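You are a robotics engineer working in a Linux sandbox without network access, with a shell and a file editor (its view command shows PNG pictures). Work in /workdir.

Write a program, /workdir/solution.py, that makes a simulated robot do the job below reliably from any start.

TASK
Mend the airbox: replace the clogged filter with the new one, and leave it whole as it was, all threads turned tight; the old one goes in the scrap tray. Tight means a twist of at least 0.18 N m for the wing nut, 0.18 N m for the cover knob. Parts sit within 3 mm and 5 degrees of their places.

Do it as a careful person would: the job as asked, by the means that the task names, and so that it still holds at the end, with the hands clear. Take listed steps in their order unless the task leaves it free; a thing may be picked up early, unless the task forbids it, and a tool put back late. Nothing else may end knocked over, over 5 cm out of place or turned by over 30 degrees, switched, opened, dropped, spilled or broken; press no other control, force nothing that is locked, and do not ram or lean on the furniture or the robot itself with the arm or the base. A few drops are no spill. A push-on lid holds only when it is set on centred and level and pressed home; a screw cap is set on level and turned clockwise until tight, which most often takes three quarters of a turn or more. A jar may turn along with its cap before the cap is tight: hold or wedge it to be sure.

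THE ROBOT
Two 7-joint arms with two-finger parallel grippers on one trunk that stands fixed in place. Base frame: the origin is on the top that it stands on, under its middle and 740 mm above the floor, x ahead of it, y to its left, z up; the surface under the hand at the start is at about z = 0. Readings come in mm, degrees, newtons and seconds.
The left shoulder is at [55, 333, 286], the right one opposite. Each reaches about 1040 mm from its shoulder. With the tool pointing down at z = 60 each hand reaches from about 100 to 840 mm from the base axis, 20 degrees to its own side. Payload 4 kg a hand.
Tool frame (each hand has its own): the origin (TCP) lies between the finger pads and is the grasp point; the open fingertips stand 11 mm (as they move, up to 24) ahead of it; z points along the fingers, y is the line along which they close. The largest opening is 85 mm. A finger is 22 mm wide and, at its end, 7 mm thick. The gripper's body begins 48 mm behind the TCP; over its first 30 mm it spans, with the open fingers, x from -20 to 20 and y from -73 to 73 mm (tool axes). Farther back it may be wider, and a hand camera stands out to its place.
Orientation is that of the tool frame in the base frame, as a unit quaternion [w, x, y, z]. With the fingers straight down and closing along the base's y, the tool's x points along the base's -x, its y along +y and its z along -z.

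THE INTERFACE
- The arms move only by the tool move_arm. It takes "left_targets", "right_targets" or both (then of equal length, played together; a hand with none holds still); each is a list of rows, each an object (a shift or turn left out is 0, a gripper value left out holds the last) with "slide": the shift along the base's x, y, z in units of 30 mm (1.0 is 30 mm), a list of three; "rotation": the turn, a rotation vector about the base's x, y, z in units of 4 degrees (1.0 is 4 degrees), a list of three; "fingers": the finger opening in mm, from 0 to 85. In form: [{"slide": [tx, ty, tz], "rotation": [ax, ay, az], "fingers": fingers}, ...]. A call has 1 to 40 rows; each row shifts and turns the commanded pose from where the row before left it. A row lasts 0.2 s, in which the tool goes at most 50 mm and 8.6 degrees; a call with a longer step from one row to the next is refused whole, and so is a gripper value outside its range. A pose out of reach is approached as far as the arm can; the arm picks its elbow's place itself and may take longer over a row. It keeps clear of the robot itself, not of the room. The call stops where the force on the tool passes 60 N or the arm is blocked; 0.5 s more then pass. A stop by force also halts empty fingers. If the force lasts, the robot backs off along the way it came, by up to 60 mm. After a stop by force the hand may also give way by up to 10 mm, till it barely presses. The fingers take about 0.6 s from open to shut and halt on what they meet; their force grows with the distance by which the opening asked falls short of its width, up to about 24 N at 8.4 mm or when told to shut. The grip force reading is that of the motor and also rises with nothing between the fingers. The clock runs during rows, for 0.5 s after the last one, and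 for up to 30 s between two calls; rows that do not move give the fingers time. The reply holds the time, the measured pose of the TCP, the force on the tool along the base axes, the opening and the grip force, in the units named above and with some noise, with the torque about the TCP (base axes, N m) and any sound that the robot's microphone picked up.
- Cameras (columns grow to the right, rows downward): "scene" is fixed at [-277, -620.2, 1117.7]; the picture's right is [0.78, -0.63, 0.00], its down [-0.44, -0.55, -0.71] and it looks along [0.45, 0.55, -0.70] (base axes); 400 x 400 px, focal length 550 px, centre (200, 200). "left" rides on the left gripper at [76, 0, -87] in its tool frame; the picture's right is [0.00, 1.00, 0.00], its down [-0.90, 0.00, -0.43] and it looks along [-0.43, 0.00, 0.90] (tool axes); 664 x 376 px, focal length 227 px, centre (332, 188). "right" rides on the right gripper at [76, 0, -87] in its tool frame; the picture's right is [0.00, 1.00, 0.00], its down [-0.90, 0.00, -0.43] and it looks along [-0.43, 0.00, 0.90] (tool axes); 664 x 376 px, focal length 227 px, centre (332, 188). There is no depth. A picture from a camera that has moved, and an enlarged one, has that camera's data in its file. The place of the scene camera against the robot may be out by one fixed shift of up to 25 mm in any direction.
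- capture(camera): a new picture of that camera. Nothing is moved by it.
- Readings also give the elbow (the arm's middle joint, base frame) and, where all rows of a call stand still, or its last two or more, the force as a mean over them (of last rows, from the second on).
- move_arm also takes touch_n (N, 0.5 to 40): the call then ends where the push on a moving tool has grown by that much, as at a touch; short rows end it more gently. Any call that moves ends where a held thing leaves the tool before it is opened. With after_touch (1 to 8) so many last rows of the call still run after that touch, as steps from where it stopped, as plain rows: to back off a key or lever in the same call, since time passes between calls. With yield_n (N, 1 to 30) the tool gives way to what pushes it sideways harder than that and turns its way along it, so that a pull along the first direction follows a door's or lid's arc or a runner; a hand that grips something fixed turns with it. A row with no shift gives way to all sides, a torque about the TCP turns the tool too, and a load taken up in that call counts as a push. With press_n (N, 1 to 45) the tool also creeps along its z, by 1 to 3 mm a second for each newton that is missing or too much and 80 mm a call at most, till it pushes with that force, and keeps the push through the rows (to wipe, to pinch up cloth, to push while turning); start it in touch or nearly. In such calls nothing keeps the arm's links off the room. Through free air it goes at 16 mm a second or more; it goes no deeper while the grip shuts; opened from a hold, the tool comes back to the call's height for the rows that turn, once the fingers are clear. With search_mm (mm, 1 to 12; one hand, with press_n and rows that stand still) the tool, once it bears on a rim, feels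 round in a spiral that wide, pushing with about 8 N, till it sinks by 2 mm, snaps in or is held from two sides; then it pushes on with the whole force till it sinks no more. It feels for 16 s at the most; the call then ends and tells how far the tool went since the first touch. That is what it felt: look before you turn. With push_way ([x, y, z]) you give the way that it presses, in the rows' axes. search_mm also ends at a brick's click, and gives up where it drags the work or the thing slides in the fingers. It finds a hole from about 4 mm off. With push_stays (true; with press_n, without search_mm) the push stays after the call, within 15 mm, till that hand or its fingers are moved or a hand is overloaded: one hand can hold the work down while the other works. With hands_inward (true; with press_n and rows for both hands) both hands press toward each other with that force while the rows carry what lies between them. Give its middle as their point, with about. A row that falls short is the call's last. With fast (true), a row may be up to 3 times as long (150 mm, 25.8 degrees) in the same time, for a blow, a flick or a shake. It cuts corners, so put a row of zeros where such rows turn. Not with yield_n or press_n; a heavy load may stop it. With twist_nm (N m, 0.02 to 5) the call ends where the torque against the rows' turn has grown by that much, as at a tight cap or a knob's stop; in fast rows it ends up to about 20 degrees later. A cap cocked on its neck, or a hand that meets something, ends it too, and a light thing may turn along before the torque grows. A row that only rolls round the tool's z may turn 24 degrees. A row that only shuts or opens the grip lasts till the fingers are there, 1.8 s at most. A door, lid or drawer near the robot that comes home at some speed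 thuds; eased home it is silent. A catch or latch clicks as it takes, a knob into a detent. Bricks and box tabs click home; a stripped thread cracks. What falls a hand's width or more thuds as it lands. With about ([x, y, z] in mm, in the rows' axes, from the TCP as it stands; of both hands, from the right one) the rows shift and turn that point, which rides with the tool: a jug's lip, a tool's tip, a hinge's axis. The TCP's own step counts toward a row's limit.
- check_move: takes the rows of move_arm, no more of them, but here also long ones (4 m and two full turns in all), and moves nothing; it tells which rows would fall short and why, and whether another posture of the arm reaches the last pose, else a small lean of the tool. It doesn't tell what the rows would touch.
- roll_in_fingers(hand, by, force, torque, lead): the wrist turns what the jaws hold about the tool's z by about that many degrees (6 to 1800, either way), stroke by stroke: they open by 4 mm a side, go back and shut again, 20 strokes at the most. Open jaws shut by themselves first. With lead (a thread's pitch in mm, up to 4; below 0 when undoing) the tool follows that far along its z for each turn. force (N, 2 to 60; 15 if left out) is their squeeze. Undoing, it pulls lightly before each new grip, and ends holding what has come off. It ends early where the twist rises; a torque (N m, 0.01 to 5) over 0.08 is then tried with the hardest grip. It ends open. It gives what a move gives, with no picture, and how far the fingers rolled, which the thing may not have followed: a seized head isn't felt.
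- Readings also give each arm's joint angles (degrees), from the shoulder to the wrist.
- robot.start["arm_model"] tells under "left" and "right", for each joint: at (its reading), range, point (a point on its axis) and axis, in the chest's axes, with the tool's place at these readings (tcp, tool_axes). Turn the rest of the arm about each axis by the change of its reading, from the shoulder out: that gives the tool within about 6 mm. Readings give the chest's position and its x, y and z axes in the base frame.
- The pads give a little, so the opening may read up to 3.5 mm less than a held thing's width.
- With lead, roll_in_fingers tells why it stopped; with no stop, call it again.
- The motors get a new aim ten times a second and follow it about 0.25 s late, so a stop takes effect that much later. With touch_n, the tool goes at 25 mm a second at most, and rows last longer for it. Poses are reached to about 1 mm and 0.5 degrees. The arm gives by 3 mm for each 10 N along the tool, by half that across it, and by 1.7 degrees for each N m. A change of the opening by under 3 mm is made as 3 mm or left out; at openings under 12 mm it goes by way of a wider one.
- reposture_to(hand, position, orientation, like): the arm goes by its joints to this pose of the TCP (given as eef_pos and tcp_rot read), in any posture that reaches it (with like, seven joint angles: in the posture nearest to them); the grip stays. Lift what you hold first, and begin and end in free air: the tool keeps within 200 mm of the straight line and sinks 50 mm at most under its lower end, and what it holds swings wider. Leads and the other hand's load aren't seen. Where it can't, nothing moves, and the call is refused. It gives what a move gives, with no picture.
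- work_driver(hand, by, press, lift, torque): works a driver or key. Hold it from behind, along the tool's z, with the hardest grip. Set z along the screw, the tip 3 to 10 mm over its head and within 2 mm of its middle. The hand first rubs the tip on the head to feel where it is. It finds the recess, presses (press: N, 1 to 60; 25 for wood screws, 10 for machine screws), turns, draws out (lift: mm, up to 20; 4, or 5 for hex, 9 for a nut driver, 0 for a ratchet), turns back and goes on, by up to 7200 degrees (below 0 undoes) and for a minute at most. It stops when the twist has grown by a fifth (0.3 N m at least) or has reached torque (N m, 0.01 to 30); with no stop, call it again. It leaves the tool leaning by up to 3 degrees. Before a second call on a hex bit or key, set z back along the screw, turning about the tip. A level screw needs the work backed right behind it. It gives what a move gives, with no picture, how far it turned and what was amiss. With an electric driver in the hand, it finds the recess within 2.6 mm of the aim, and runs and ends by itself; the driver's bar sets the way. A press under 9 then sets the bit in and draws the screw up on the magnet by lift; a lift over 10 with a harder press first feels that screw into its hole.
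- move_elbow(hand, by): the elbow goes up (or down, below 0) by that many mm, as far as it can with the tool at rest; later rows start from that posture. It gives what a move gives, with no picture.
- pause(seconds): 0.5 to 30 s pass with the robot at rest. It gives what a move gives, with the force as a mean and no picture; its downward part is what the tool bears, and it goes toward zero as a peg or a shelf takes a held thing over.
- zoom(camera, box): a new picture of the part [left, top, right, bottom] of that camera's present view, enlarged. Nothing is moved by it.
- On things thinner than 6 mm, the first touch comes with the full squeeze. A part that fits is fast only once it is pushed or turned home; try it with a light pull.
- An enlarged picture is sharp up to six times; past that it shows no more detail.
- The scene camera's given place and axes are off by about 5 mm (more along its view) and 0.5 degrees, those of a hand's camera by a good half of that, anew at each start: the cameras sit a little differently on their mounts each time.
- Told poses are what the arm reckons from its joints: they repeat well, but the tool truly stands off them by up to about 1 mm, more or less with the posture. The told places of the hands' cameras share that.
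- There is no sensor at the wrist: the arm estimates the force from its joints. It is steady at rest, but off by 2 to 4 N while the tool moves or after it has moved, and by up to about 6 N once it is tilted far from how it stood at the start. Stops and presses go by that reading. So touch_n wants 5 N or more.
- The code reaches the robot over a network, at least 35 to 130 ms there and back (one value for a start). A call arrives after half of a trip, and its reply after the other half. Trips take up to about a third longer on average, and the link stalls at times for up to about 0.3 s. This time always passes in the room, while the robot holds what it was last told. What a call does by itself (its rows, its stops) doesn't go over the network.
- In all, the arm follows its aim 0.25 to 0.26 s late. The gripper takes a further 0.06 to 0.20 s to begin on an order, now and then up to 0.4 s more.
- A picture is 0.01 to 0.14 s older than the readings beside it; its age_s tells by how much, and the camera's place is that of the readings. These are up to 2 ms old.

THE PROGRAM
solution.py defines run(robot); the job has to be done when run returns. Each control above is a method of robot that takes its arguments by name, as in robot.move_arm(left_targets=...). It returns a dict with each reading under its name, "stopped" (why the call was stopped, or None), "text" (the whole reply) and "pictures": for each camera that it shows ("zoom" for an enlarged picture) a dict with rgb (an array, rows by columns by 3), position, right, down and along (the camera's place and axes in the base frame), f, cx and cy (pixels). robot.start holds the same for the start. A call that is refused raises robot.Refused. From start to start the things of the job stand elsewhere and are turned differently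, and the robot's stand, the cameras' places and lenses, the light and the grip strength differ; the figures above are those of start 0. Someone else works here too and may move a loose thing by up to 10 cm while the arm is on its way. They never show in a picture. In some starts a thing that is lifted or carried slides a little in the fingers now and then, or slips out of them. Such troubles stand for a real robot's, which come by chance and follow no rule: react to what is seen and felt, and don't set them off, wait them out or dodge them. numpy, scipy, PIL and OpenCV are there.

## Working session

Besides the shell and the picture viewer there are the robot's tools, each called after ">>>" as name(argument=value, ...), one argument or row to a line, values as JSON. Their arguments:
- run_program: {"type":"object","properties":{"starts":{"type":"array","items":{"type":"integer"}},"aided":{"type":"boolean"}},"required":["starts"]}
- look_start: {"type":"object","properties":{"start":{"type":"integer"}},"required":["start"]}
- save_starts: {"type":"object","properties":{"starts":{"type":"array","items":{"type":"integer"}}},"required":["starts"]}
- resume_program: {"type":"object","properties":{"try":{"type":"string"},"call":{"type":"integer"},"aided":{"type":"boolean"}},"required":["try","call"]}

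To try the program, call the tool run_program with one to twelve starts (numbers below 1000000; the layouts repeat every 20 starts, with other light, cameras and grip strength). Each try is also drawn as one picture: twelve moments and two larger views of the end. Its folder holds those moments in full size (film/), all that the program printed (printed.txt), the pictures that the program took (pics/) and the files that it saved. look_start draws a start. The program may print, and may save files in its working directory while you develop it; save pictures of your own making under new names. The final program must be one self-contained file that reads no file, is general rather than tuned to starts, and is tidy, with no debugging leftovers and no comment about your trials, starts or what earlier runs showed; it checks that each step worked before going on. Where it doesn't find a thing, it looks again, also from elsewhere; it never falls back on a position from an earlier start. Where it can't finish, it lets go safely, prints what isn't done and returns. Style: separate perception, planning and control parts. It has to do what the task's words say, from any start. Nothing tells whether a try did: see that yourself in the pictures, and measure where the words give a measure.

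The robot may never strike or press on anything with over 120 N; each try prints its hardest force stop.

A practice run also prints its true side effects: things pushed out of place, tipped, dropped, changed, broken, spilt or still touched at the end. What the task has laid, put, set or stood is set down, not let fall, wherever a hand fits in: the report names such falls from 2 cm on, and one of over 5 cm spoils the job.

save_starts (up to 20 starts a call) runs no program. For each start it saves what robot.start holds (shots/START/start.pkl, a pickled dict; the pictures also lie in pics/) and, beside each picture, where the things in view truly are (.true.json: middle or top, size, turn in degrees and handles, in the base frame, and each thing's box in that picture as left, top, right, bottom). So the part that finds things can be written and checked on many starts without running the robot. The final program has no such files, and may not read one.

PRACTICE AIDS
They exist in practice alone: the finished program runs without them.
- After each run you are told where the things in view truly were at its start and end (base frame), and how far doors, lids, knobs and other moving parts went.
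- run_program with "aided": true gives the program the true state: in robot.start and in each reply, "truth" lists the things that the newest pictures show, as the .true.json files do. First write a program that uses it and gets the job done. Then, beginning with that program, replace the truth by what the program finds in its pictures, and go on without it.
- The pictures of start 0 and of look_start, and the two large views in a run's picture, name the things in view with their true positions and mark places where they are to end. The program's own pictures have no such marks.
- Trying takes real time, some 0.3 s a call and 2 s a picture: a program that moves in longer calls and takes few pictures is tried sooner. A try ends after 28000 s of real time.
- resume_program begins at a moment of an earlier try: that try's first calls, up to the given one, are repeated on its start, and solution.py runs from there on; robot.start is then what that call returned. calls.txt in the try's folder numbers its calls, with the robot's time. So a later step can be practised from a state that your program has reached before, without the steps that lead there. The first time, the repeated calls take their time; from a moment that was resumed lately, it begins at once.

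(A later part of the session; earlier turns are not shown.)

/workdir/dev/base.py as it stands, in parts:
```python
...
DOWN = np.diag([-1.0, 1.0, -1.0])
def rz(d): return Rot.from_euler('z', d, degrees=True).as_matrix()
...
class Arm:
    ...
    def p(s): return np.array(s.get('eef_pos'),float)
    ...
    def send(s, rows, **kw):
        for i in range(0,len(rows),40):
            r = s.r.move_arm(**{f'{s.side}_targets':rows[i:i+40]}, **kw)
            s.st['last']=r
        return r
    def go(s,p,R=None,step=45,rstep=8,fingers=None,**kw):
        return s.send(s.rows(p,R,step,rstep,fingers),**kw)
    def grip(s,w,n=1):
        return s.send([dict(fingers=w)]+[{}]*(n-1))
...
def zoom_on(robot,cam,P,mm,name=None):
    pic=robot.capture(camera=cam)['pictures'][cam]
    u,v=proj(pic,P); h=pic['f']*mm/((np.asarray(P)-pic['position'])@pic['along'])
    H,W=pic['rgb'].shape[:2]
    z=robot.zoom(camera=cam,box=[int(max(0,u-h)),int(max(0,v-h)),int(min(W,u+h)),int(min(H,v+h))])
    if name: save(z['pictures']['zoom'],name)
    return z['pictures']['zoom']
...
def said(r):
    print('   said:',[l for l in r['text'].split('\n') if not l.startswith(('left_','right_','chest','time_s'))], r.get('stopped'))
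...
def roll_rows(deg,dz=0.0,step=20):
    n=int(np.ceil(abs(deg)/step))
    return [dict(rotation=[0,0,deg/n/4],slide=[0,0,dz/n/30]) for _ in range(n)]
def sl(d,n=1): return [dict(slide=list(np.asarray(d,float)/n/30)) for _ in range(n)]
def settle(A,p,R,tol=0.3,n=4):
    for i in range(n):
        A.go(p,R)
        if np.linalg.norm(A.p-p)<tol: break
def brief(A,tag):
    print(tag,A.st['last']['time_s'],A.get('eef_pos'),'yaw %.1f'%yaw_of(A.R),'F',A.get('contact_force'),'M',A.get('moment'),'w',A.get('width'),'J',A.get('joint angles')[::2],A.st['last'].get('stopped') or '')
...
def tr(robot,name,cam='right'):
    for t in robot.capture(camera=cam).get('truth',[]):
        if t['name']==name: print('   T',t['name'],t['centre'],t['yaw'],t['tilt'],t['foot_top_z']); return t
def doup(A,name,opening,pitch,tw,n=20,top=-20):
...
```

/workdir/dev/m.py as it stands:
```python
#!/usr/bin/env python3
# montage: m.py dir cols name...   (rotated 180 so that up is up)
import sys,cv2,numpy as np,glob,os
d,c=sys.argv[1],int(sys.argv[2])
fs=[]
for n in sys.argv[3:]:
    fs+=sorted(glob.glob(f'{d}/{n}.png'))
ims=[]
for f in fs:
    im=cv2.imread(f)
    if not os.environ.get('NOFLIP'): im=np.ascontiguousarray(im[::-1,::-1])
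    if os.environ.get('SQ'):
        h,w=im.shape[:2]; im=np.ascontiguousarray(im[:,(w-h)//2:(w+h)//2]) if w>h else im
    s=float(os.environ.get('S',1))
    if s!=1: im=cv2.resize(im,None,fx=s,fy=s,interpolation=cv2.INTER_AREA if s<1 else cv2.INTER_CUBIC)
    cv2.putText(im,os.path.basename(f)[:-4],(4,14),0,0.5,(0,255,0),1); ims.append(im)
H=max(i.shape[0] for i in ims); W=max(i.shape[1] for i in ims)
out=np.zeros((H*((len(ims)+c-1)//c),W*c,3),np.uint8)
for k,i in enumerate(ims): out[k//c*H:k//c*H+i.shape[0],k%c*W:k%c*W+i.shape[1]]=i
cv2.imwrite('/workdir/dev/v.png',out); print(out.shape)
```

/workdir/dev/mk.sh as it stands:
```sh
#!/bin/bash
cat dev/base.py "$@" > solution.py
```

```bash
cd /workdir; d=$(ls -d runs/* | tail -1); echo $d; grep -v 'said' $d/printed.txt | cut -c1-260; SQ=1 dev/m.py $d 4 '[a-l]_*'; tail -1 $d/calls.txt
```

```text
runs/009_start0
 right t 311.6 p [424.6, 235.5, 109.7] q [0.0, 0.174, 0.985, -0.001] F [0.0, 1.2, 1.4] M [-0.26, -0.06, 0.08] w 80.8 g 0.1 J [41.3, 72.9, -68.6, 40.9, 62.9, 89.8, 81.0] stop None
new 316.6 [425.1, 236.8, 53.9] yaw -20.0 F [0.7, 1.4, 2.7] M [-0.17, 0.03, 0.0] w 57.6 J [40.0, -66.4, 63.4, 79.3] 
down 327.9 [250.0, 150.2, 90.1] yaw -20.1 F [-0.2, 0.6, 1.3] M [-0.25, -0.05, 0.11] w 57.6 J [34.5, -69.8, 60.5, 46.9] stopped in row 9 (right hand): the force on the tool changed by as much as was asked; the commanded pose now lies on the row's line, as far a
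   T new filter [250.0, 150.0, 61.0] -55.0 0 [36.0, 86.0]
   T new filter [250.0, 150.0, 61.0] -55.0 0 [36.0, 86.0]
ret 339.1 [200.2, -79.6, 29.4] yaw -19.8 F [0.1, -0.2, 1.7] M [-0.18, 0.02, -0.08] w 24.0 J [17.3, -66.6, 76.4, 20.7] 
down 350.9 [249.8, 150.1, 115.1] yaw -19.8 F [-0.3, 0.2, 2.4] M [-0.3, 0.01, 0.18] w 24.0 J [34.6, -70.2, 57.8, 48.9] stopped in row 20 (right hand): the force on the tool changed by as much as was asked; the commanded pose now lies on the row's line, as far a
   T filter retainer [249.0, 150.0, 92.0] -90.0 0 [86.0, 97.0]
   T filter retainer [249.0, 150.0, 92.0] -90.0 0 [86.0, 97.0]
nut 359.3 [149.9, 29.9, 26.8] yaw -35.7 F [1.5, 0.2, 1.1] M [-0.14, 0.13, 0.07] w 14.8 J [37.9, -58.9, 66.7, 5.7] 
down 369.5 [249.6, 150.3, 131.6] yaw -19.9 F [0.7, 0.4, 0.4] M [-0.17, 0.07, 0.27] w 14.8 J [34.5, -70.2, 55.7, 50.1] stopped in row 13 (right hand): the force on the tool changed by as much as was asked; the commanded pose now lies on the row's line, as far a
   T wing nut [250.0, 150.0, 114.0] -21.0 0 [104.0, 123.0]
press 370.5 [249.6, 150.3, 131.6] yaw -19.9 F [0.8, -0.1, 2.8] M [-0.21, 0.08, 0.27] w 14.8 J [34.5, -70.2, 55.7, 50.1] 
rolled 373.1 [250.0, 150.2, 131.1] yaw 159.6 F [0.5, -0.9, 1.8] M [-0.27, 0.07, 0.16] w 14.8 J [99.9, 57.7, -42.7, -54.7] 
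   T wing nut [250.0, 150.0, 113.0] 159.0 0 [104.0, 123.0]
pull 373.9 [250.0, 150.3, 131.1] yaw 159.9 F [1.4, 2.0, -6.3] M [-0.21, 0.06, 0.15] w 14.8 J [99.8, 57.5, -42.4, -54.7] 
grip 380.4 [249.9, 150.1, 130.4] yaw -20.1 F [1.5, 2.8, 1.3] M [-0.26, 0.04, 0.05] w 14.8 J [34.7, -69.8, 55.4, 50.0] 
rolled 383.1 [249.8, 150.0, 129.9] yaw 160.0 F [2.5, 1.9, 0.8] M [-0.09, -0.03, -0.1] w 14.8 J [100.2, 57.8, -43.0, -54.0] 
   T wing nut [250.0, 150.0, 113.0] -20.0 0 [103.0, 122.0]
pull 383.9 [249.8, 150.0, 130.0] yaw 159.9 F [3.7, 4.1, -6.8] M [-0.05, -0.05, -0.13] w 14.8 J [100.3, 57.8, -42.9, -54.3] 
grip 389.9 [249.8, 150.1, 129.8] yaw -19.9 F [2.4, 2.3, -0.2] M [-0.04, 0.0, -0.03] w 14.8 J [34.8, -69.7, 55.4, 50.3] 
rolled 393.4 [249.9, 149.7, 129.3] yaw 159.7 F [3.3, 1.6, 1.1] M [-0.16, 0.13, 0.03] w 14.8 J [100.1, 57.6, -43.3, -53.8] 
   T wing nut [250.0, 150.0, 112.0] 160.0 0 [103.0, 122.0]
grip 398.9 [249.4, 150.5, 129.5] yaw -19.9 F [1.4, 2.9, 0.3] M [-0.14, 0.08, -0.07] w 14.8 J [34.8, -69.7, 55.5, 50.1] 
rolled 402.4 [250.4, 149.8, 129.4] yaw 159.7 F [2.2, 1.0, -0.2] M [-0.15, -0.12, -0.09] w 14.8 J [99.9, 57.6, -42.8, -54.4] 
   T wing nut [250.0, 150.0, 111.0] -19.0 0 [102.0, 121.0]
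grip 407.9 [250.3, 150.0, 128.9] yaw -20.1 F [1.1, 2.7, 0.3] M [-0.26, 0.06, 0.01] w 14.8 J [34.7, -69.7, 55.7, 49.9] 
rolled 410.5 [249.8, 150.1, 128.4] yaw 159.7 F [1.6, -2.0, 0.7] M [-0.13, 0.01, 0.09] w 14.8 J [100.4, 58.1, -43.4, -54.0] 
   T wing nut [250.0, 150.0, 111.0] 163.0 0 [101.0, 120.0]
grip 416.0 [249.6, 150.5, 128.0] yaw -20.1 F [-0.5, 0.9, 0.1] M [-0.14, -0.06, 0.01] w 14.8 J [34.7, -69.8, 55.6, 49.9] 
rolled 418.6 [250.1, 149.8, 127.7] yaw 159.4 F [3.8, 1.3, 0.2] M [-0.25, 0.01, 0.06] w 14.8 J [100.5, 58.3, -43.6, -54.1] 
   T wing nut [250.0, 150.0, 110.0] -15.0 0 [101.0, 120.0]
grip 424.3 [249.9, 150.1, 127.1] yaw -20.1 F [0.5, 2.3, 0.3] M [-0.16, 0.06, 0.04] w 14.8 J [34.8, -69.6, 55.5, 50.1] 
rolled 426.9 [249.9, 150.1, 126.5] yaw 159.7 F [1.0, 1.3, 1.0] M [-0.1, 0.05, 0.0] w 14.8 J [100.1, 57.8, -43.5, -53.9] 
   T wing nut [250.0, 150.0, 110.0] 167.0 0 [100.0, 119.0]
grip 432.5 [249.3, 150.4, 126.8] yaw -20.0 F [0.9, 0.9, -0.3] M [-0.12, 0.04, -0.03] w 14.8 J [34.7, -69.5, 55.6, 49.9] 
rolled 436.1 [250.3, 150.0, 126.8] yaw 159.9 F [3.6, -0.9, 1.1] M [-0.06, 0.12, -0.04] w 14.4 J [100.3, 57.9, -43.3, -53.8] 
   T wing nut [250.0, 150.0, 109.0] -6.0 0 [100.0, 119.0]
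grip 441.6 [249.9, 150.1, 126.3] yaw -20.0 F [1.3, 1.0, 0.2] M [-0.18, 0.16, 0.01] w 14.8 J [34.7, -69.6, 55.6, 50.1] 
rolled 444.2 [249.7, 150.1, 126.2] yaw 160.0 F [-0.1, -0.1, 3.0] M [-0.19, 0.02, -0.19] w 14.4 J [99.9, 57.8, -43.7, -53.5] 
   T wing nut [250.0, 150.0, 108.0] -180.0 0 [99.0, 118.0]
grip 449.5 [250.2, 150.2, 125.3] yaw -20.3 F [1.8, 2.1, 0.8] M [-0.15, 0.1, -0.04] w 14.8 J [34.8, -69.5, 55.5, 50.1] 
rolled 452.6 [249.6, 150.1, 125.2] yaw 159.5 F [2.1, -0.1, -0.6] M [-0.07, 0.04, 0.05] w 14.4 J [100.4, 58.3, -44.2, -53.4] 
   T wing nut [250.0, 150.0, 108.0] 2.0 0 [98.0, 117.0]
grip 458.0 [249.3, 150.5, 125.4] yaw -20.4 F [-0.3, 0.0, 0.1] M [-0.16, -0.14, 0.06] w 14.4 J [35.0, -69.2, 55.4, 49.9] 
rolled 460.6 [250.5, 149.8, 125.0] yaw 159.4 F [4.1, -0.2, 0.0] M [-0.09, 0.13, -0.07] w 14.4 J [100.4, 58.4, -44.2, -53.5] 
   T wing nut [250.0, 150.0, 107.0] -178.0 0 [98.0, 117.0]
grip 465.9 [249.5, 150.2, 124.1] yaw -20.1 F [2.0, 1.3, -0.1] M [0.01, 0.01, -0.01] w 14.4 J [35.1, -68.9, 55.5, 49.9] 
rolled 469.4 [250.0, 150.1, 123.9] yaw 159.7 F [1.3, 0.9, 0.6] M [-0.1, 0.08, -0.1] w 14.4 J [100.1, 57.8, -43.7, -53.8] 
   T wing nut [250.0, 150.0, 107.0] 3.0 0 [97.0, 116.0]
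grip 474.7 [248.9, 150.3, 125.0] yaw -20.1 F [-0.6, 0.1, -0.1] M [-0.26, 0.12, -0.07] w 14.0 J [34.6, -69.3, 55.6, 49.8] 
rolled 475.8 [249.3, 150.7, 125.3] yaw -45.6 F [0.7, 0.5, 1.3] M [-0.07, 0.13, -0.21] w 14.0 J [39.9, -53.0, 42.1, 33.4] stopped in row 3 (right hand): the torque grew by the amount asked; the commanded pose is now the measured one
   T wing nut [250.0, 150.0, 107.0] -28.0 0 [97.0, 116.0]
paused 476.9 [249.3, 150.7, 125.3] yaw -45.5 F [0.9, 0.7, 0.9] M [-0.05, 0.18, -0.2] w 14.0 J [39.8, -53.2, 42.2, 33.5] 
(752, 1504, 3)
345 477.0 s zoom
```

View /workdir/dev/v.png

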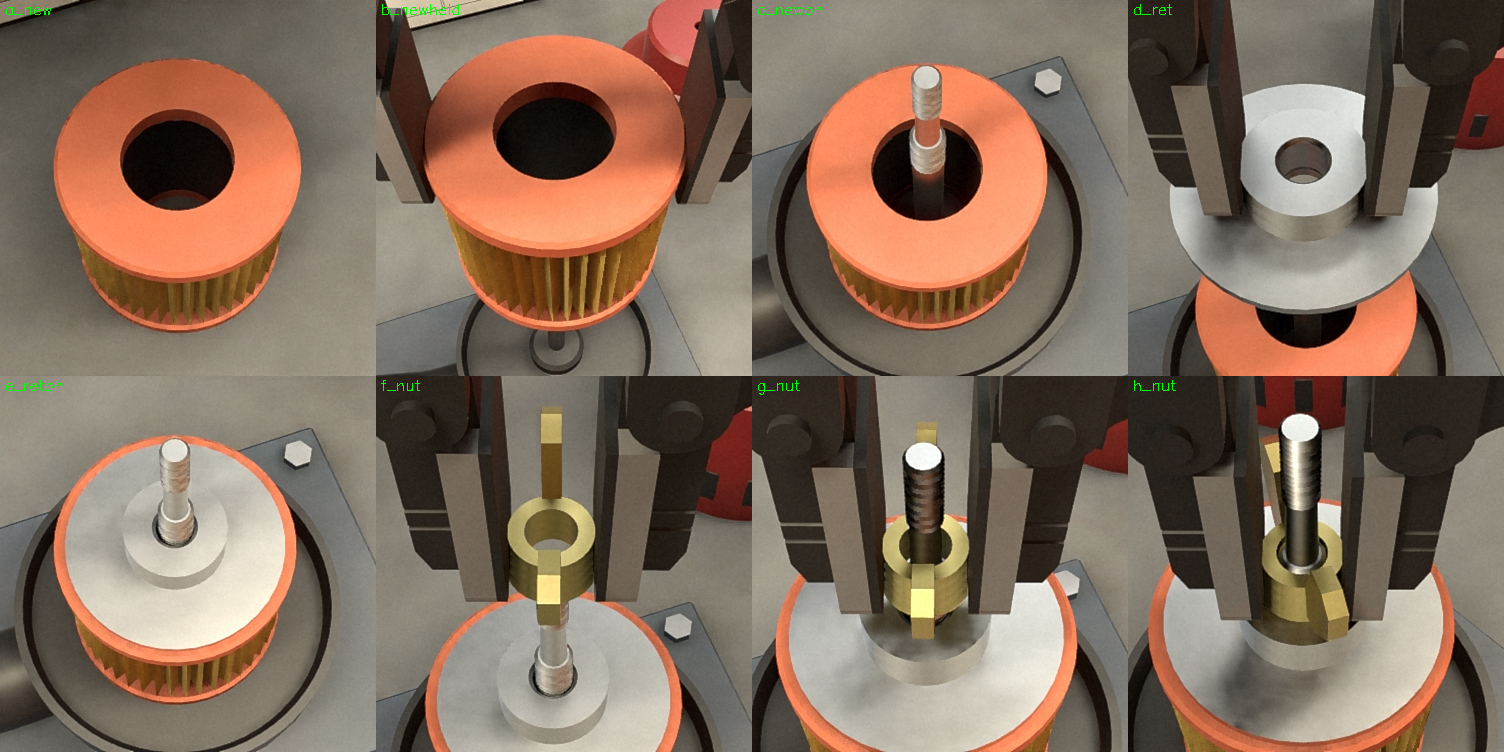

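```bash
cd /workdir; cat > dev/e9.py <<'E'
def run(robot):
    st={'last':robot.pause(seconds=0.5)}
    L,A=Arm(robot,'left',st),Arm(robot,'right',st)
    for k in range(5):
        for i in range(6):
            r=A.send(roll_rows(-4)+[{},{}]); brief(A,'step'); 
            if 'sound' in r['text'] or 'crack' in r['text']: said(r)
        tr(robot,'wing nut')
        A.send([dict(fingers=24),{},{}]); brief(A,'OPEN')
        A.send([dict(fingers=0),{},{}]); brief(A,'SHUT')
        tr(robot,'wing nut')
    zoom_on(robot,'right',A.p-[0,0,20],30,'h_nut')
E
dev/mk.sh dev/e9.py
```

```text
(no output)
```

>>> resume_program(
  try="009_start0",
  call=345,
  aided=true,
)

```text
start 0: the program ran to its end; ended at 530 s after 53 calls; force stops 0; side effects: wa nut is still touched; picture: runs/010_start0/film.png
truly, at the start (base frame, mm): new filter middle [425.0, 236.0, 25.0], turned -55.0 degrees; airbox cover middle [250.0, 150.0, 80.0], turned -90.0 degrees; cover knob middle [250.0, 150.0, 136.0], turned -90.0 degrees; scrap tray top [370.0, -230.0, 4.0], turned -90.0 degrees; leaflet middle [612.0, 242.0, 133.0], turned -89.0 degrees; ball bearing middle [290.0, -90.0, 7.0], turned -85.0 degrees
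truly, at the end (base frame, mm): new filter middle [250.0, 150.0, 61.0], turned -55.0 degrees; filter retainer middle [249.0, 150.0, 92.0], turned -91.0 degrees; airbox cover middle [370.0, 30.0, 44.0], turned -90.0 degrees; wing nut middle [250.0, 150.0, 107.0], turned -78.0 degrees; cover knob middle [250.0, -10.0, 12.0], turned -89.0 degrees; clogged filter middle [370.0, -230.0, 29.0], turned -130.0 degrees; scrap tray top [370.0, -230.0, 4.0], turned -90.0 degrees; ball bearing middle [290.0, -90.0, 7.0], turned -85.0 degrees; leaflet middle [612.0, 242.0, 133.0], turned -89.0 degrees; scrap tray middle [370.0, -230.0, 15.0], turned -90.0 degrees
47.5, -36.2, 28.2, -25.8] 
SHUT 507.9 [249.5, 151.3, 125.0] yaw -113.8 F [1.1, -0.3, 1.8] M [-0.14, 0.1, 0.6] w 22.8 J [47.5, -36.3, 28.7, -24.9] 
   T wing nut [250.0, 150.0, 107.0] -72.0 0 [97.0, 116.0]
step 509.1 [249.4, 151.8, 124.9] yaw -118.6 F [2.2, 3.3, 0.5] M [-0.42, -0.28, 1.19] w 24.8 J [48.4, -34.9, 27.7, -29.1] 
step 510.7 [249.8, 152.4, 125.0] yaw -124.2 F [2.2, 5.7, -0.7] M [-0.33, -0.18, 0.61] w 26.0 J [49.1, -33.4, 26.4, -33.5] 
step 511.9 [250.6, 153.5, 124.9] yaw -128.3 F [2.6, 7.1, -0.8] M [-0.08, -0.26, 0.6] w 26.8 J [49.6, -32.4, 25.5, -36.9] 
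step 513.0 [251.1, 154.4, 124.8] yaw -132.1 F [3.7, 8.3, 0.3] M [0.02, -0.17, 0.56] w 27.6 J [50.4, -31.1, 24.9, -40.3] 
step 514.1 [251.7, 155.0, 125.1] yaw -136.0 F [4.3, 8.8, 0.6] M [0.02, -0.38, 0.77] w 28.4 J [50.8, -30.2, 24.1, -43.3] 
step 515.3 [252.8, 155.7, 125.3] yaw -140.4 F [6.6, 10.8, 0.2] M [-0.03, -0.28, 0.59] w 28.8 J [51.5, -28.8, 23.2, -47.0] 
   T wing nut [250.0, 150.0, 107.0] -78.0 0 [97.0, 116.0]
OPEN 517.8 [253.4, 159.3, 125.4] yaw -139.6 F [0.1, 0.8, 0.7] M [-0.11, 0.05, -0.03] w 24.4 J [51.8, -28.8, 23.5, -46.6] 
SHUT 519.2 [253.4, 159.5, 125.6] yaw -139.4 F [0.7, 0.7, 1.7] M [-0.19, 0.0, 0.04] w 24.0 J [51.9, -28.8, 23.6, -46.5] 
   T wing nut [250.0, 150.0, 107.0] -78.0 0 [97.0, 116.0]
step 520.4 [254.1, 159.3, 126.0] yaw -144.7 F [8.8, 17.0, 0.2] M [-0.03, -0.26, 0.38] w 24.4 J [52.3, -27.5, 22.4, -50.8] 
step 521.5 [254.9, 159.2, 125.9] yaw -148.8 F [9.8, 16.0, -0.5] M [0.13, -0.23, 0.37] w 24.8 J [53.0, -26.3, 21.6, -54.2] 
step 522.6 [256.1, 159.2, 125.8] yaw -152.5 F [10.9, 17.7, -0.6] M [0.07, -0.33, 0.43] w 25.2 J [53.4, -25.3, 20.7, -57.1] 
step 523.8 [257.0, 159.1, 125.8] yaw -156.7 F [12.3, 17.2, 0.3] M [0.01, -0.33, 0.49] w 25.6 J [54.0, -24.1, 19.8, -60.5] 
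step 524.9 [257.9, 158.6, 125.8] yaw -161.0 F [14.0, 16.5, 0.6] M [0.14, -0.41, 0.42] w 25.6 J [54.8, -22.8, 19.1, -64.2] 
step 526.1 [259.6, 157.9, 126.0] yaw -165.2 F [15.7, 18.4, -1.6] M [0.03, -0.41, 0.26] w 25.2 J [55.4, -21.6, 18.2, -67.5] 
   T wing nut [250.0, 150.0, 107.0] -78.0 0 [97.0, 116.0]
OPEN 528.2 [260.1, 158.3, 125.9] yaw -165.3 F [1.6, 2.1, -0.6] M [-0.3, -0.07, -0.04] w 25.2 J [55.4, -21.5, 18.0, -67.4] 
SHUT 529.4 [260.0, 158.4, 126.2] yaw -165.1 F [1.2, 0.2, -0.1] M [-0.12, -0.05, 0.02] w 24.8 J [55.7, -21.3, 18.2, -67.5] stopped in row 1 (right hand): the held thing left the tool; the commanded pose is now the measured one
   T wing nut [250.0, 150.0, 107.0] -78.0 0 [97.0, 116.0]
```

```bash
cd /workdir; d=$(ls -d runs/* | tail -1); echo $d; cat $d/printed.txt | cut -c1-260;  tail -1 $d/calls.txt
```

```text
runs/010_start0
step 479.2 [249.5, 150.6, 125.5] yaw -49.2 F [1.1, 0.6, 1.1] M [-0.13, 0.08, 0.0] w 14.0 J [40.1, -52.3, 41.4, 30.4] 
step 480.4 [249.5, 150.4, 125.6] yaw -52.7 F [0.1, -0.2, 2.2] M [-0.13, -0.1, 0.16] w 14.0 J [40.5, -51.4, 40.7, 27.3] 
step 481.5 [249.5, 150.2, 125.6] yaw -56.5 F [0.2, -0.3, 3.4] M [-0.21, -0.29, 0.5] w 14.4 J [40.8, -50.4, 40.0, 24.1] 
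step 482.6 [249.5, 150.2, 125.6] yaw -60.1 F [0.6, -0.7, 3.1] M [-0.16, -0.28, 0.37] w 14.8 J [41.3, -49.5, 39.3, 20.9] 
step 483.8 [249.6, 150.3, 125.6] yaw -64.0 F [0.5, -1.3, 3.1] M [0.17, 0.01, 0.56] w 14.8 J [41.8, -48.4, 38.4, 17.6] 
step 484.9 [249.5, 150.3, 125.6] yaw -68.0 F [-0.2, -1.8, 2.3] M [-0.25, -0.31, 0.63] w 15.2 J [42.3, -47.4, 37.6, 14.2] 
   T wing nut [250.0, 150.0, 107.0] -40.0 0 [97.0, 116.0]
OPEN 486.3 [249.1, 150.7, 125.0] yaw -69.3 F [0.0, -1.5, -0.6] M [0.12, -0.06, 0.15] w 24.0 J [42.5, -47.0, 37.4, 13.0] 
SHUT 487.7 [249.2, 150.6, 125.0] yaw -68.5 F [0.8, -1.7, -0.1] M [0.09, -0.06, 0.56] w 15.2 J [42.5, -47.2, 37.6, 13.7] 
   T wing nut [250.0, 150.0, 107.0] -40.0 0 [97.0, 116.0]
step 488.9 [249.1, 150.7, 125.0] yaw -71.9 F [0.8, 0.2, 0.1] M [-0.14, -0.2, 0.69] w 16.4 J [42.7, -46.4, 36.9, 10.8] 
step 490.0 [249.0, 150.8, 125.0] yaw -75.9 F [1.3, 0.1, 0.4] M [0.17, 0.29, 0.74] w 16.8 J [43.3, -45.3, 36.1, 7.3] 
step 491.1 [249.0, 151.0, 125.0] yaw -79.7 F [-1.0, 1.1, 1.1] M [-0.11, -0.24, 0.76] w 17.6 J [43.8, -44.3, 35.2, 4.1] 
step 492.3 [249.2, 150.9, 124.9] yaw -83.8 F [-1.4, 2.0, 0.0] M [0.16, 0.17, 0.85] w 18.0 J [44.1, -43.3, 34.3, 0.7] 
step 493.4 [249.2, 150.9, 124.9] yaw -87.6 F [-0.4, 0.1, 0.9] M [-0.26, -0.28, 0.78] w 18.8 J [44.5, -42.4, 33.5, -2.3] 
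step 494.6 [249.2, 151.4, 124.4] yaw -91.6 F [0.5, 1.5, 0.5] M [-0.1, -0.22, 0.97] w 19.6 J [45.1, -41.3, 32.5, -5.7] 
   T wing nut [250.0, 150.0, 107.0] -55.0 0 [97.0, 116.0]
OPEN 496.0 [250.0, 150.8, 124.7] yaw -93.2 F [0.2, 0.3, -0.1] M [-0.24, 0.02, -0.12] w 24.4 J [45.2, -40.9, 32.3, -7.0] 
SHUT 497.5 [249.4, 151.0, 124.8] yaw -92.1 F [0.0, 0.2, 0.7] M [-0.26, -0.05, 0.52] w 19.6 J [45.2, -41.1, 32.6, -6.1] 
   T wing nut [250.0, 150.0, 107.0] -56.0 0 [97.0, 116.0]
step 498.7 [249.3, 151.2, 124.8] yaw -95.4 F [0.2, -0.5, 0.1] M [0.22, 0.02, 1.03] w 20.4 J [45.7, -40.2, 31.8, -8.9] 
step 499.8 [249.2, 151.4, 124.8] yaw -99.4 F [0.4, 0.4, 0.9] M [-0.29, -0.22, 1.08] w 21.2 J [46.3, -39.0, 31.1, -12.5] 
step 501.0 [249.3, 151.4, 124.7] yaw -103.3 F [0.0, 3.0, 0.3] M [0.25, 0.22, 1.19] w 22.0 J [46.2, -39.1, 31.1, -16.4] 
step 502.1 [249.2, 151.6, 124.5] yaw -107.2 F [1.4, 2.1, 0.8] M [0.34, 0.04, 1.18] w 22.4 J [46.7, -38.1, 30.1, -19.5] 
step 503.3 [249.3, 151.6, 124.5] yaw -110.9 F [0.6, 2.9, 2.0] M [-0.25, -0.31, 1.19] w 23.2 J [47.1, -37.2, 29.4, -22.6] 
step 504.4 [249.5, 151.3, 124.4] yaw -115.2 F [0.3, 3.4, 1.2] M [0.2, -0.07, 1.09] w 24.4 J [47.4, -36.2, 28.3, -25.9] 
   T wing nut [250.0, 150.0, 107.0] -72.0 0 [97.0, 116.0]
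OPEN 506.5 [249.4, 151.9, 124.9] yaw -115.1 F [-0.6, 2.2, 0.9] M [-0.28, 0.07, -0.11] w 24.8 J [47.5, -36.2, 28.2, -25.8] 
SHUT 507.9 [249.5, 151.3, 125.0] yaw -113.8 F [1.1, -0.3, 1.8] M [-0.14, 0.1, 0.6] w 22.8 J [47.5, -36.3, 28.7, -24.9] 
   T wing nut [250.0, 150.0, 107.0] -72.0 0 [97.0, 116.0]
step 509.1 [249.4, 151.8, 124.9] yaw -118.6 F [2.2, 3.3, 0.5] M [-0.42, -0.28, 1.19] w 24.8 J [48.4, -34.9, 27.7, -29.1] 
step 510.7 [249.8, 152.4, 125.0] yaw -124.2 F [2.2, 5.7, -0.7] M [-0.33, -0.18, 0.61] w 26.0 J [49.1, -33.4, 26.4, -33.5] 
step 511.9 [250.6, 153.5, 124.9] yaw -128.3 F [2.6, 7.1, -0.8] M [-0.08, -0.26, 0.6] w 26.8 J [49.6, -32.4, 25.5, -36.9] 
step 513.0 [251.1, 154.4, 124.8] yaw -132.1 F [3.7, 8.3, 0.3] M [0.02, -0.17, 0.56] w 27.6 J [50.4, -31.1, 24.9, -40.3] 
step 514.1 [251.7, 155.0, 125.1] yaw -136.0 F [4.3, 8.8, 0.6] M [0.02, -0.38, 0.77] w 28.4 J [50.8, -30.2, 24.1, -43.3] 
step 515.3 [252.8, 155.7, 125.3] yaw -140.4 F [6.6, 10.8, 0.2] M [-0.03, -0.28, 0.59] w 28.8 J [51.5, -28.8, 23.2, -47.0] 
   T wing nut [250.0, 150.0, 107.0] -78.0 0 [97.0, 116.0]
OPEN 517.8 [253.4, 159.3, 125.4] yaw -139.6 F [0.1, 0.8, 0.7] M [-0.11, 0.05, -0.03] w 24.4 J [51.8, -28.8, 23.5, -46.6] 
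SHUT 519.2 [253.4, 159.5, 125.6] yaw -139.4 F [0.7, 0.7, 1.7] M [-0.19, 0.0, 0.04] w 24.0 J [51.9, -28.8, 23.6, -46.5] 
   T wing nut [250.0, 150.0, 107.0] -78.0 0 [97.0, 116.0]
step 520.4 [254.1, 159.3, 126.0] yaw -144.7 F [8.8, 17.0, 0.2] M [-0.03, -0.26, 0.38] w 24.4 J [52.3, -27.5, 22.4, -50.8] 
step 521.5 [254.9, 159.2, 125.9] yaw -148.8 F [9.8, 16.0, -0.5] M [0.13, -0.23, 0.37] w 24.8 J [53.0, -26.3, 21.6, -54.2] 
step 522.6 [256.1, 159.2, 125.8] yaw -152.5 F [10.9, 17.7, -0.6] M [0.07, -0.33, 0.43] w 25.2 J [53.4, -25.3, 20.7, -57.1] 
step 523.8 [257.0, 159.1, 125.8] yaw -156.7 F [12.3, 17.2, 0.3] M [0.01, -0.33, 0.49] w 25.6 J [54.0, -24.1, 19.8, -60.5] 
step 524.9 [257.9, 158.6, 125.8] yaw -161.0 F [14.0, 16.5, 0.6] M [0.14, -0.41, 0.42] w 25.6 J [54.8, -22.8, 19.1, -64.2] 
step 526.1 [259.6, 157.9, 126.0] yaw -165.2 F [15.7, 18.4, -1.6] M [0.03, -0.41, 0.26] w 25.2 J [55.4, -21.6, 18.2, -67.5] 
   T wing nut [250.0, 150.0, 107.0] -78.0 0 [97.0, 116.0]
OPEN 528.2 [260.1, 158.3, 125.9] yaw -165.3 F [1.6, 2.1, -0.6] M [-0.3, -0.07, -0.04] w 25.2 J [55.4, -21.5, 18.0, -67.4] 
SHUT 529.4 [260.0, 158.4, 126.2] yaw -165.1 F [1.2, 0.2, -0.1] M [-0.12, -0.05, 0.02] w 24.8 J [55.7, -21.3, 18.2, -67.5] stopped in row 1 (right hand): the held thing left the tool; the commanded pose is now the measured one
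   T wing nut [250.0, 150.0, 107.0] -78.0 0 [97.0, 116.0]
398 529.5 s zoom
```

```bash
cd /workdir; cat > dev/e10.py <<'E'
def run(robot):
    st={'last':robot.pause(seconds=0.5)}
    L,A=Arm(robot,'left',st),Arm(robot,'right',st)
    A.send(roll_rows(-18)); A.send([dict(fingers=46)]); A.send(sl([0,0,90],3))
    R=rz(-20)@DOWN
    A.go([370,30,210],R,fingers=75); settle(A,[370,30,92],R); A.grip(0); brief(A,'cover')
    A.send(sl([0,0,150],5)); A.go([250,150,240],R); 
    zoom_on(robot,'right',A.p,50,'a_cover')
    for off in (2.5,1.8,1.2,0.6):
        settle(A,[250+off,150,146],R,tol=0.25,n=5); brief(A,f'off {off}')
        if off==2.5: zoom_on(robot,'right',A.p-[0,0,4],15,'b_hole')
        r=A.send(sl([0,0,-22],8),touch_n=6); brief(A,'down'); tr(robot,'airbox cover')
        zoom_on(robot,'right',A.p-[0,0,4],15,f'c_hole{off}')
        if A.p[2]<131: break
    A.grip(70); A.send(sl([0,0,90],3)); tr(robot,'airbox cover')
    A.go([250,-10,210],R,fingers=55); settle(A,[250,-10,29],R); A.grip(0); brief(A,'knob')
    A.send(sl([0,0,150],5)); A.go([250,150,180],R); tr(robot,'cover knob')
    for off in (2.5,1.8,1.2,0.6,0):
        settle(A,[250+off,150,168],R,tol=0.25,n=5); brief(A,f'off {off}')
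        r=A.send(sl([0,0,-15],6),touch_n=6); brief(A,'down'); tr(robot,'cover knob')
        if A.p[2]<160.5: break
    A.send(sl([0,0,-1])); brief(A,'press')
    doup(A,'cover knob',46,1.0,0.4)
    for k in range(3):
        for i in range(5):
            r=A.send(roll_rows(-4)+[{},{}]); brief(A,'step'); 
            if 'sound' in r['text'] or 'crack' in r['text']: said(r)
        tr(robot,'cover knob')
        A.send([dict(fingers=44),{},{}]); brief(A,'OPEN')
        A.send([dict(fingers=0),{},{}]); brief(A,'SHUT')
    A.grip(60); A.send(sl([0,0,90],3))
E
dev/mk.sh dev/e10.py
```

```text
(no output)
```

>>> resume_program(
  try="009_start0",
  call=345,
  aided=true,
)

```text
start 0: the program ran to its end; ended at 671 s after 163 calls; force stops 0; side effects: none; picture: runs/011_start0/film.png
truly, at the start (base frame, mm): new filter middle [425.0, 236.0, 25.0], turned -55.0 degrees; airbox cover middle [250.0, 150.0, 80.0], turned -90.0 degrees; cover knob middle [250.0, 150.0, 136.0], turned -90.0 degrees; scrap tray top [370.0, -230.0, 4.0], turned -90.0 degrees; leaflet middle [612.0, 242.0, 133.0], turned -89.0 degrees; ball bearing middle [290.0, -90.0, 7.0], turned -85.0 degrees
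truly, at the end (base frame, mm): new filter middle [250.0, 150.0, 61.0], turned -55.0 degrees; filter retainer middle [249.0, 150.0, 92.0], turned -90.0 degrees; airbox cover middle [251.0, 150.0, 80.0], turned -90.0 degrees; wing nut middle [250.0, 150.0, 107.0], turned -34.0 degrees; cover knob middle [250.0, 150.0, 136.0], turned -120.0 degrees; clogged filter middle [370.0, -230.0, 29.0], turned -130.0 degrees; scrap tray top [370.0, -230.0, 4.0], turned -90.0 degrees; ball bearing middle [290.0, -90.0, 7.0], turned -85.0 degrees; leaflet middle [612.0, 242.0, 133.0], turned -89.0 degrees
5.3] 
step 645.5 [250.0, 150.0, 152.6] yaw 149.5 F [2.1, -0.6, 0.8] M [0.2, 0.24, 0.41] w 34.4 J [105.1, 72.0, -50.9, -58.9] 
step 646.7 [249.9, 149.9, 152.6] yaw 145.6 F [1.1, -0.7, 0.7] M [0.09, -0.02, 0.26] w 34.4 J [105.2, 72.5, -51.4, -62.4] 
step 647.8 [249.9, 150.0, 152.5] yaw 141.9 F [1.8, 0.2, 0.8] M [-0.22, 0.23, 0.6] w 34.8 J [105.0, 71.7, -50.8, -66.6] 
   T cover knob [250.0, 150.0, 136.0] -109.0 0 [124.0, 147.0]
OPEN 649.5 [250.1, 150.0, 152.6] yaw 140.8 F [0.5, 0.3, 0.6] M [-0.23, 0.1, 0.07] w 44.4 J [105.0, 71.9, -50.9, -67.6] 
SHUT 651.0 [250.0, 149.9, 152.7] yaw 140.8 F [0.7, -0.4, 0.8] M [0.1, -0.23, 0.08] w 34.8 J [104.9, 71.9, -50.9, -67.5] 
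step 652.1 [249.9, 150.0, 152.6] yaw 137.8 F [0.5, -0.5, 0.8] M [-0.01, -0.16, 0.37] w 34.8 J [105.1, 72.3, -51.2, -70.5] 
step 653.3 [249.9, 150.0, 152.6] yaw 133.9 F [1.7, 0.7, 1.0] M [-0.54, 0.51, 0.5] w 35.2 J [104.9, 71.4, -50.4, -74.8] 
step 654.4 [249.8, 150.1, 152.5] yaw 130.2 F [2.8, 1.9, 0.3] M [-0.5, 0.62, 0.51] w 35.2 J [105.0, 72.0, -50.8, -78.4] 
step 655.6 [249.8, 150.2, 152.0] yaw 125.7 F [-0.3, 2.5, 1.2] M [-0.39, 0.49, 0.59] w 35.6 J [105.1, 71.6, -50.6, -82.8] 
step 656.7 [250.4, 149.3, 151.9] yaw 122.0 F [1.2, -0.7, 1.9] M [-0.43, 0.63, 0.53] w 36.0 J [105.1, 72.1, -51.0, -86.3] 
   T cover knob [250.0, 150.0, 136.0] -119.0 0 [124.0, 147.0]
OPEN 658.5 [250.3, 149.9, 152.4] yaw 120.9 F [1.7, 0.8, 0.1] M [-0.15, 0.24, 0.09] w 44.4 J [105.1, 72.3, -51.1, -87.4] 
SHUT 660.1 [250.0, 149.7, 152.4] yaw 120.9 F [2.0, 0.7, 0.1] M [0.09, -0.14, -0.07] w 36.0 J [105.0, 72.2, -51.1, -87.3] 
step 661.2 [249.9, 150.2, 152.1] yaw 117.7 F [0.7, 2.9, 0.6] M [-0.41, 0.48, 0.38] w 36.0 J [104.8, 71.3, -50.4, -91.1] 
step 662.4 [250.2, 149.2, 152.3] yaw 113.6 F [0.7, -0.7, 2.5] M [-0.46, 0.65, 0.28] w 36.4 J [105.1, 72.1, -51.0, -94.6] 
step 663.5 [250.0, 149.8, 152.2] yaw 109.6 F [-0.5, -1.6, 0.9] M [-0.07, 0.04, 0.25] w 36.0 J [104.8, 71.2, -50.4, -99.1] 
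step 664.6 [250.0, 149.7, 152.2] yaw 105.6 F [1.1, 0.6, 0.2] M [-0.3, 0.31, 0.29] w 35.6 J [104.9, 71.8, -50.8, -102.9] 
step 665.8 [249.9, 149.9, 152.2] yaw 101.4 F [0.3, 0.7, 2.1] M [-0.21, 0.11, 0.3] w 35.2 J [104.7, 70.9, -50.2, -107.6] 
   T cover knob [250.0, 150.0, 136.0] -120.0 0 [124.0, 147.0]
OPEN 667.2 [250.8, 149.4, 152.1] yaw 100.9 F [1.4, 0.4, 0.1] M [-0.12, 0.15, -0.08] w 44.0 J [104.6, 71.0, -50.2, -107.9] 
SHUT 668.5 [250.0, 149.3, 152.3] yaw 100.7 F [0.0, -1.1, 1.5] M [-0.39, 0.61, -0.15] w 35.2 J [104.7, 71.0, -50.3, -107.9]
```

```bash
cd /workdir; d=$(ls -d runs/* | tail -1); echo $d; cat $d/printed.txt | sed 's/J \[[^]]*\]//' | cut -c1-170;  tail -1 $d/calls.txt; SQ=1 dev/m.py $d 4 '[a-l]_*'
```

```text
runs/011_start0
cover 488.6 [370.7, 30.4, 92.2] yaw -20.3 F [0.1, 0.2, 0.3] M [-0.15, -0.04, 0.0] w 53.6  
off 2.5 497.2 [252.5, 150.5, 145.0] yaw -19.8 F [0.9, 0.0, 0.1] M [-0.08, 0.12, 0.01] w 53.6  
down 498.9 [251.7, 150.5, 139.4] yaw -19.8 F [-1.1, -0.2, 0.5] M [-0.07, 0.0, -0.08] w 53.6  stopped in row 5 (right hand): the force on the tool changed by as much as wa
   T airbox cover [252.0, 150.0, 91.0] -90.0 0 [47.0, 135.0]
off 1.8 502.8 [251.0, 149.9, 146.1] yaw -19.8 F [0.3, -0.1, 0.4] M [0.02, 0.03, -0.08] w 53.6  
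down 505.1 [250.7, 149.9, 128.4] yaw -19.8 F [-0.6, 0.3, 1.7] M [-0.2, -0.1, 0.07] w 53.6  stopped in row 8 (right hand): the force on the tool changed by as much as was 
   T airbox cover [251.0, 150.0, 80.0] -90.0 0 [36.0, 124.0]
   T airbox cover [251.0, 150.0, 80.0] -90.0 0 [36.0, 124.0]
knob 514.7 [249.6, -9.6, 28.6] yaw -20.3 F [0.0, 1.5, 0.1] M [-0.33, -0.01, -0.02] w 34.8  
   T cover knob [251.0, 150.0, 163.0] -89.0 0 [152.0, 175.0]
off 2.5 521.5 [252.8, 149.8, 167.8] yaw -20.3 F [-0.2, 0.7, -0.4] M [-0.22, -0.01, 0.02] w 34.8  
down 523.1 [253.5, 150.1, 162.6] yaw -20.2 F [0.0, 1.1, 0.1] M [-0.34, 0.03, 0.16] w 34.8  stopped in row 5 (right hand): the force on the tool changed by as much as was 
   T cover knob [254.0, 150.0, 146.0] -90.0 0 [134.0, 157.0]
off 1.8 526.9 [251.9, 150.3, 168.1] yaw -20.3 F [0.5, 0.8, -1.2] M [-0.24, 0.0, 0.0] w 34.8  
down 528.3 [252.1, 150.9, 162.7] yaw -20.3 F [0.0, 0.5, 0.3] M [-0.31, -0.06, 0.14] w 34.8  stopped in row 5 (right hand): the force on the tool changed by as much as was
   T cover knob [253.0, 150.0, 146.0] -90.0 0 [134.0, 157.0]
off 1.2 532.1 [251.8, 150.1, 167.3] yaw -20.3 F [0.3, 0.0, -1.2] M [0.01, 0.15, 0.01] w 34.8  
down 533.7 [250.5, 150.2, 161.1] yaw -20.3 F [0.1, 0.2, 0.0] M [-0.02, 0.15, 0.12] w 34.8  stopped in row 5 (right hand): the force on the tool changed by as much as was 
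   T cover knob [251.0, 150.0, 144.0] -90.0 0 [133.0, 156.0]
off 0.6 537.4 [250.2, 149.6, 168.5] yaw -20.3 F [0.2, 1.0, 0.3] M [-0.32, 0.0, -0.08] w 34.8  
down 539.2 [249.3, 150.2, 158.4] yaw -20.1 F [-2.4, 2.7, 1.6] M [-0.25, -0.25, 0.17] w 34.8  stopped in row 6 (right hand): the force on the tool changed by as much as wa
   T cover knob [250.0, 150.0, 141.0] -90.0 0 [130.0, 153.0]
press 540.0 [249.3, 150.2, 158.4] yaw -20.1 F [-2.9, 2.4, 3.4] M [-0.27, -0.27, 0.18] w 34.8  
rolled 542.8 [250.3, 149.7, 157.9] yaw 159.6 F [-1.9, -0.1, 2.9] M [-0.29, 0.07, 0.09] w 34.8  
   T cover knob [250.0, 150.0, 141.0] 90.0 0 [129.0, 152.0]
pull 543.5 [250.4, 149.7, 157.9] yaw 159.7 F [0.2, 2.3, -6.2] M [-0.32, 0.03, 0.06] w 34.8  
grip 549.9 [249.9, 150.0, 158.7] yaw -20.3 F [-0.5, 0.5, 0.3] M [-0.13, 0.03, -0.02] w 34.8  
rolled 552.6 [250.0, 149.8, 158.2] yaw 159.9 F [2.3, -1.4, 0.5] M [-0.12, 0.16, -0.02] w 34.8  
   T cover knob [250.0, 150.0, 140.0] -91.0 0 [129.0, 152.0]
pull 553.4 [250.0, 149.8, 158.2] yaw 159.8 F [2.8, 0.3, -6.9] M [-0.04, 0.13, 0.02] w 34.8  
grip 559.8 [249.3, 150.2, 158.0] yaw -20.4 F [0.3, 0.7, -0.1] M [-0.28, 0.05, 0.0] w 34.8  
rolled 562.4 [250.7, 149.8, 157.6] yaw 159.4 F [3.1, -3.3, 1.3] M [-0.35, 0.04, 0.06] w 34.8  
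   T cover knob [250.0, 150.0, 140.0] 89.0 0 [128.0, 152.0]
grip 568.4 [250.1, 150.1, 157.0] yaw -20.0 F [2.1, -0.7, -0.5] M [-0.38, -0.02, -0.13] w 34.4  
rolled 572.0 [249.7, 150.1, 156.2] yaw 159.9 F [0.7, -1.3, 1.5] M [-0.13, 0.05, 0.05] w 34.4  
   T cover knob [250.0, 150.0, 139.0] -92.0 0 [128.0, 151.0]
grip 577.4 [249.5, 150.2, 156.5] yaw -20.0 F [-0.5, 0.3, 0.4] M [-0.12, -0.13, -0.01] w 34.4  
rolled 580.2 [250.2, 149.9, 156.0] yaw 159.5 F [3.9, -3.4, 0.6] M [-0.31, 0.15, 0.02] w 34.4  
   T cover knob [250.0, 150.0, 139.0] 87.0 0 [127.0, 151.0]
grip 586.4 [249.8, 150.1, 156.1] yaw -20.0 F [-0.6, 1.0, 0.3] M [-0.23, -0.14, -0.14] w 34.8  
rolled 589.0 [250.3, 150.0, 155.6] yaw 159.6 F [1.6, -2.6, -0.3] M [-0.12, 0.11, -0.03] w 34.8  
   T cover knob [250.0, 150.0, 138.0] -94.0 0 [127.0, 150.0]
grip 594.6 [248.7, 150.5, 154.5] yaw -19.6 F [-1.1, 2.1, 0.7] M [-0.11, 0.04, -0.03] w 34.8  
rolled 597.2 [251.1, 149.6, 153.9] yaw 160.0 F [2.8, 0.9, 0.4] M [-0.42, 0.07, 0.03] w 34.8  
   T cover knob [250.0, 150.0, 138.0] 87.0 0 [126.0, 150.0]
grip 602.5 [249.3, 150.2, 155.0] yaw -20.2 F [-0.1, 0.7, 0.0] M [-0.19, -0.15, -0.08] w 34.8  
rolled 605.2 [250.5, 150.0, 154.4] yaw 159.4 F [2.6, -3.8, -0.3] M [-0.16, 0.11, -0.02] w 34.4  
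   T cover knob [250.0, 150.0, 137.0] -93.0 0 [126.0, 149.0]
grip 611.3 [249.9, 150.2, 154.8] yaw -19.8 F [0.1, 1.1, 1.2] M [-0.25, -0.05, 0.04] w 34.8  
rolled 614.0 [249.8, 149.9, 154.3] yaw 159.5 F [3.1, -0.9, 0.2] M [-0.22, 0.06, -0.04] w 34.8  
   T cover knob [250.0, 150.0, 137.0] 86.0 0 [125.0, 148.0]
grip 619.3 [248.5, 150.5, 154.5] yaw -19.8 F [-1.9, 2.7, 2.3] M [-0.33, -0.05, -0.12] w 34.8  
rolled 622.4 [251.3, 149.5, 153.7] yaw 160.1 F [2.7, -0.7, 1.9] M [-0.16, 0.1, 0.06] w 34.8  
   T cover knob [250.0, 150.0, 136.0] -94.0 0 [125.0, 148.0]
grip 628.0 [249.6, 150.6, 154.0] yaw -19.7 F [0.1, 0.0, -0.2] M [-0.22, 0.0, -0.11] w 34.8  
rolled 630.6 [250.5, 149.9, 153.4] yaw 159.6 F [-0.6, -4.2, 0.3] M [-0.3, 0.02, 0.07] w 34.8  
   T cover knob [250.0, 150.0, 136.0] 86.0 0 [124.0, 148.0]
grip 637.1 [249.1, 150.3, 152.9] yaw -19.9 F [0.9, 2.1, -0.9] M [-0.12, 0.09, -0.11] w 34.8  
rolled 641.0 [250.3, 149.9, 152.7] yaw 160.8 F [-0.9, -0.7, 2.5] M [-0.39, 0.01, -0.31] w 34.8  stopped in row 9 (right hand): the torque grew by the amount asked; the co
   T cover knob [250.0, 150.0, 136.0] -93.0 0 [124.0, 147.0]
paused 642.1 [250.3, 149.9, 152.7] yaw 161.0 F [0.4, -1.5, 1.1] M [0.46, 0.04, -0.06] w 34.8  
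step 643.2 [250.1, 149.9, 152.7] yaw 157.5 F [-0.2, -1.8, 1.8] M [0.3, 0.06, 0.03] w 34.8  
step 644.4 [250.0, 150.0, 152.7] yaw 153.3 F [1.0, -1.1, 0.9] M [0.26, -0.01, 0.11] w 34.4  
step 645.5 [250.0, 150.0, 152.6] yaw 149.5 F [2.1, -0.6, 0.8] M [0.2, 0.24, 0.41] w 34.4  
step 646.7 [249.9, 149.9, 152.6] yaw 145.6 F [1.1, -0.7, 0.7] M [0.09, -0.02, 0.26] w 34.4  
step 647.8 [249.9, 150.0, 152.5] yaw 141.9 F [1.8, 0.2, 0.8] M [-0.22, 0.23, 0.6] w 34.8  
   T cover knob [250.0, 150.0, 136.0] -109.0 0 [124.0, 147.0]
OPEN 649.5 [250.1, 150.0, 152.6] yaw 140.8 F [0.5, 0.3, 0.6] M [-0.23, 0.1, 0.07] w 44.4  
SHUT 651.0 [250.0, 149.9, 152.7] yaw 140.8 F [0.7, -0.4, 0.8] M [0.1, -0.23, 0.08] w 34.8  
step 652.1 [249.9, 150.0, 152.6] yaw 137.8 F [0.5, -0.5, 0.8] M [-0.01, -0.16, 0.37] w 34.8  
step 653.3 [249.9, 150.0, 152.6] yaw 133.9 F [1.7, 0.7, 1.0] M [-0.54, 0.51, 0.5] w 35.2  
step 654.4 [249.8, 150.1, 152.5] yaw 130.2 F [2.8, 1.9, 0.3] M [-0.5, 0.62, 0.51] w 35.2  
step 655.6 [249.8, 150.2, 152.0] yaw 125.7 F [-0.3, 2.5, 1.2] M [-0.39, 0.49, 0.59] w 35.6  
step 656.7 [250.4, 149.3, 151.9] yaw 122.0 F [1.2, -0.7, 1.9] M [-0.43, 0.63, 0.53] w 36.0  
   T cover knob [250.0, 150.0, 136.0] -119.0 0 [124.0, 147.0]
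OPEN 658.5 [250.3, 149.9, 152.4] yaw 120.9 F [1.7, 0.8, 0.1] M [-0.15, 0.24, 0.09] w 44.4  
SHUT 660.1 [250.0, 149.7, 152.4] yaw 120.9 F [2.0, 0.7, 0.1] M [0.09, -0.14, -0.07] w 36.0  
step 661.2 [249.9, 150.2, 152.1] yaw 117.7 F [0.7, 2.9, 0.6] M [-0.41, 0.48, 0.38] w 36.0  
step 662.4 [250.2, 149.2, 152.3] yaw 113.6 F [0.7, -0.7, 2.5] M [-0.46, 0.65, 0.28] w 36.4  
step 663.5 [250.0, 149.8, 152.2] yaw 109.6 F [-0.5, -1.6, 0.9] M [-0.07, 0.04, 0.25] w 36.0  
step 664.6 [250.0, 149.7, 152.2] yaw 105.6 F [1.1, 0.6, 0.2] M [-0.3, 0.31, 0.29] w 35.6  
step 665.8 [249.9, 149.9, 152.2] yaw 101.4 F [0.3, 0.7, 2.1] M [-0.21, 0.11, 0.3] w 35.2  
   T cover knob [250.0, 150.0, 136.0] -120.0 0 [124.0, 147.0]
OPEN 667.2 [250.8, 149.4, 152.1] yaw 100.9 F [1.4, 0.4, 0.1] M [-0.12, 0.15, -0.08] w 44.0  
SHUT 668.5 [250.0, 149.3, 152.3] yaw 100.7 F [0.0, -1.1, 1.5] M [-0.39, 0.61, -0.15] w 35.2  
508 671.2 s move_arm
(376, 1504, 3)
```

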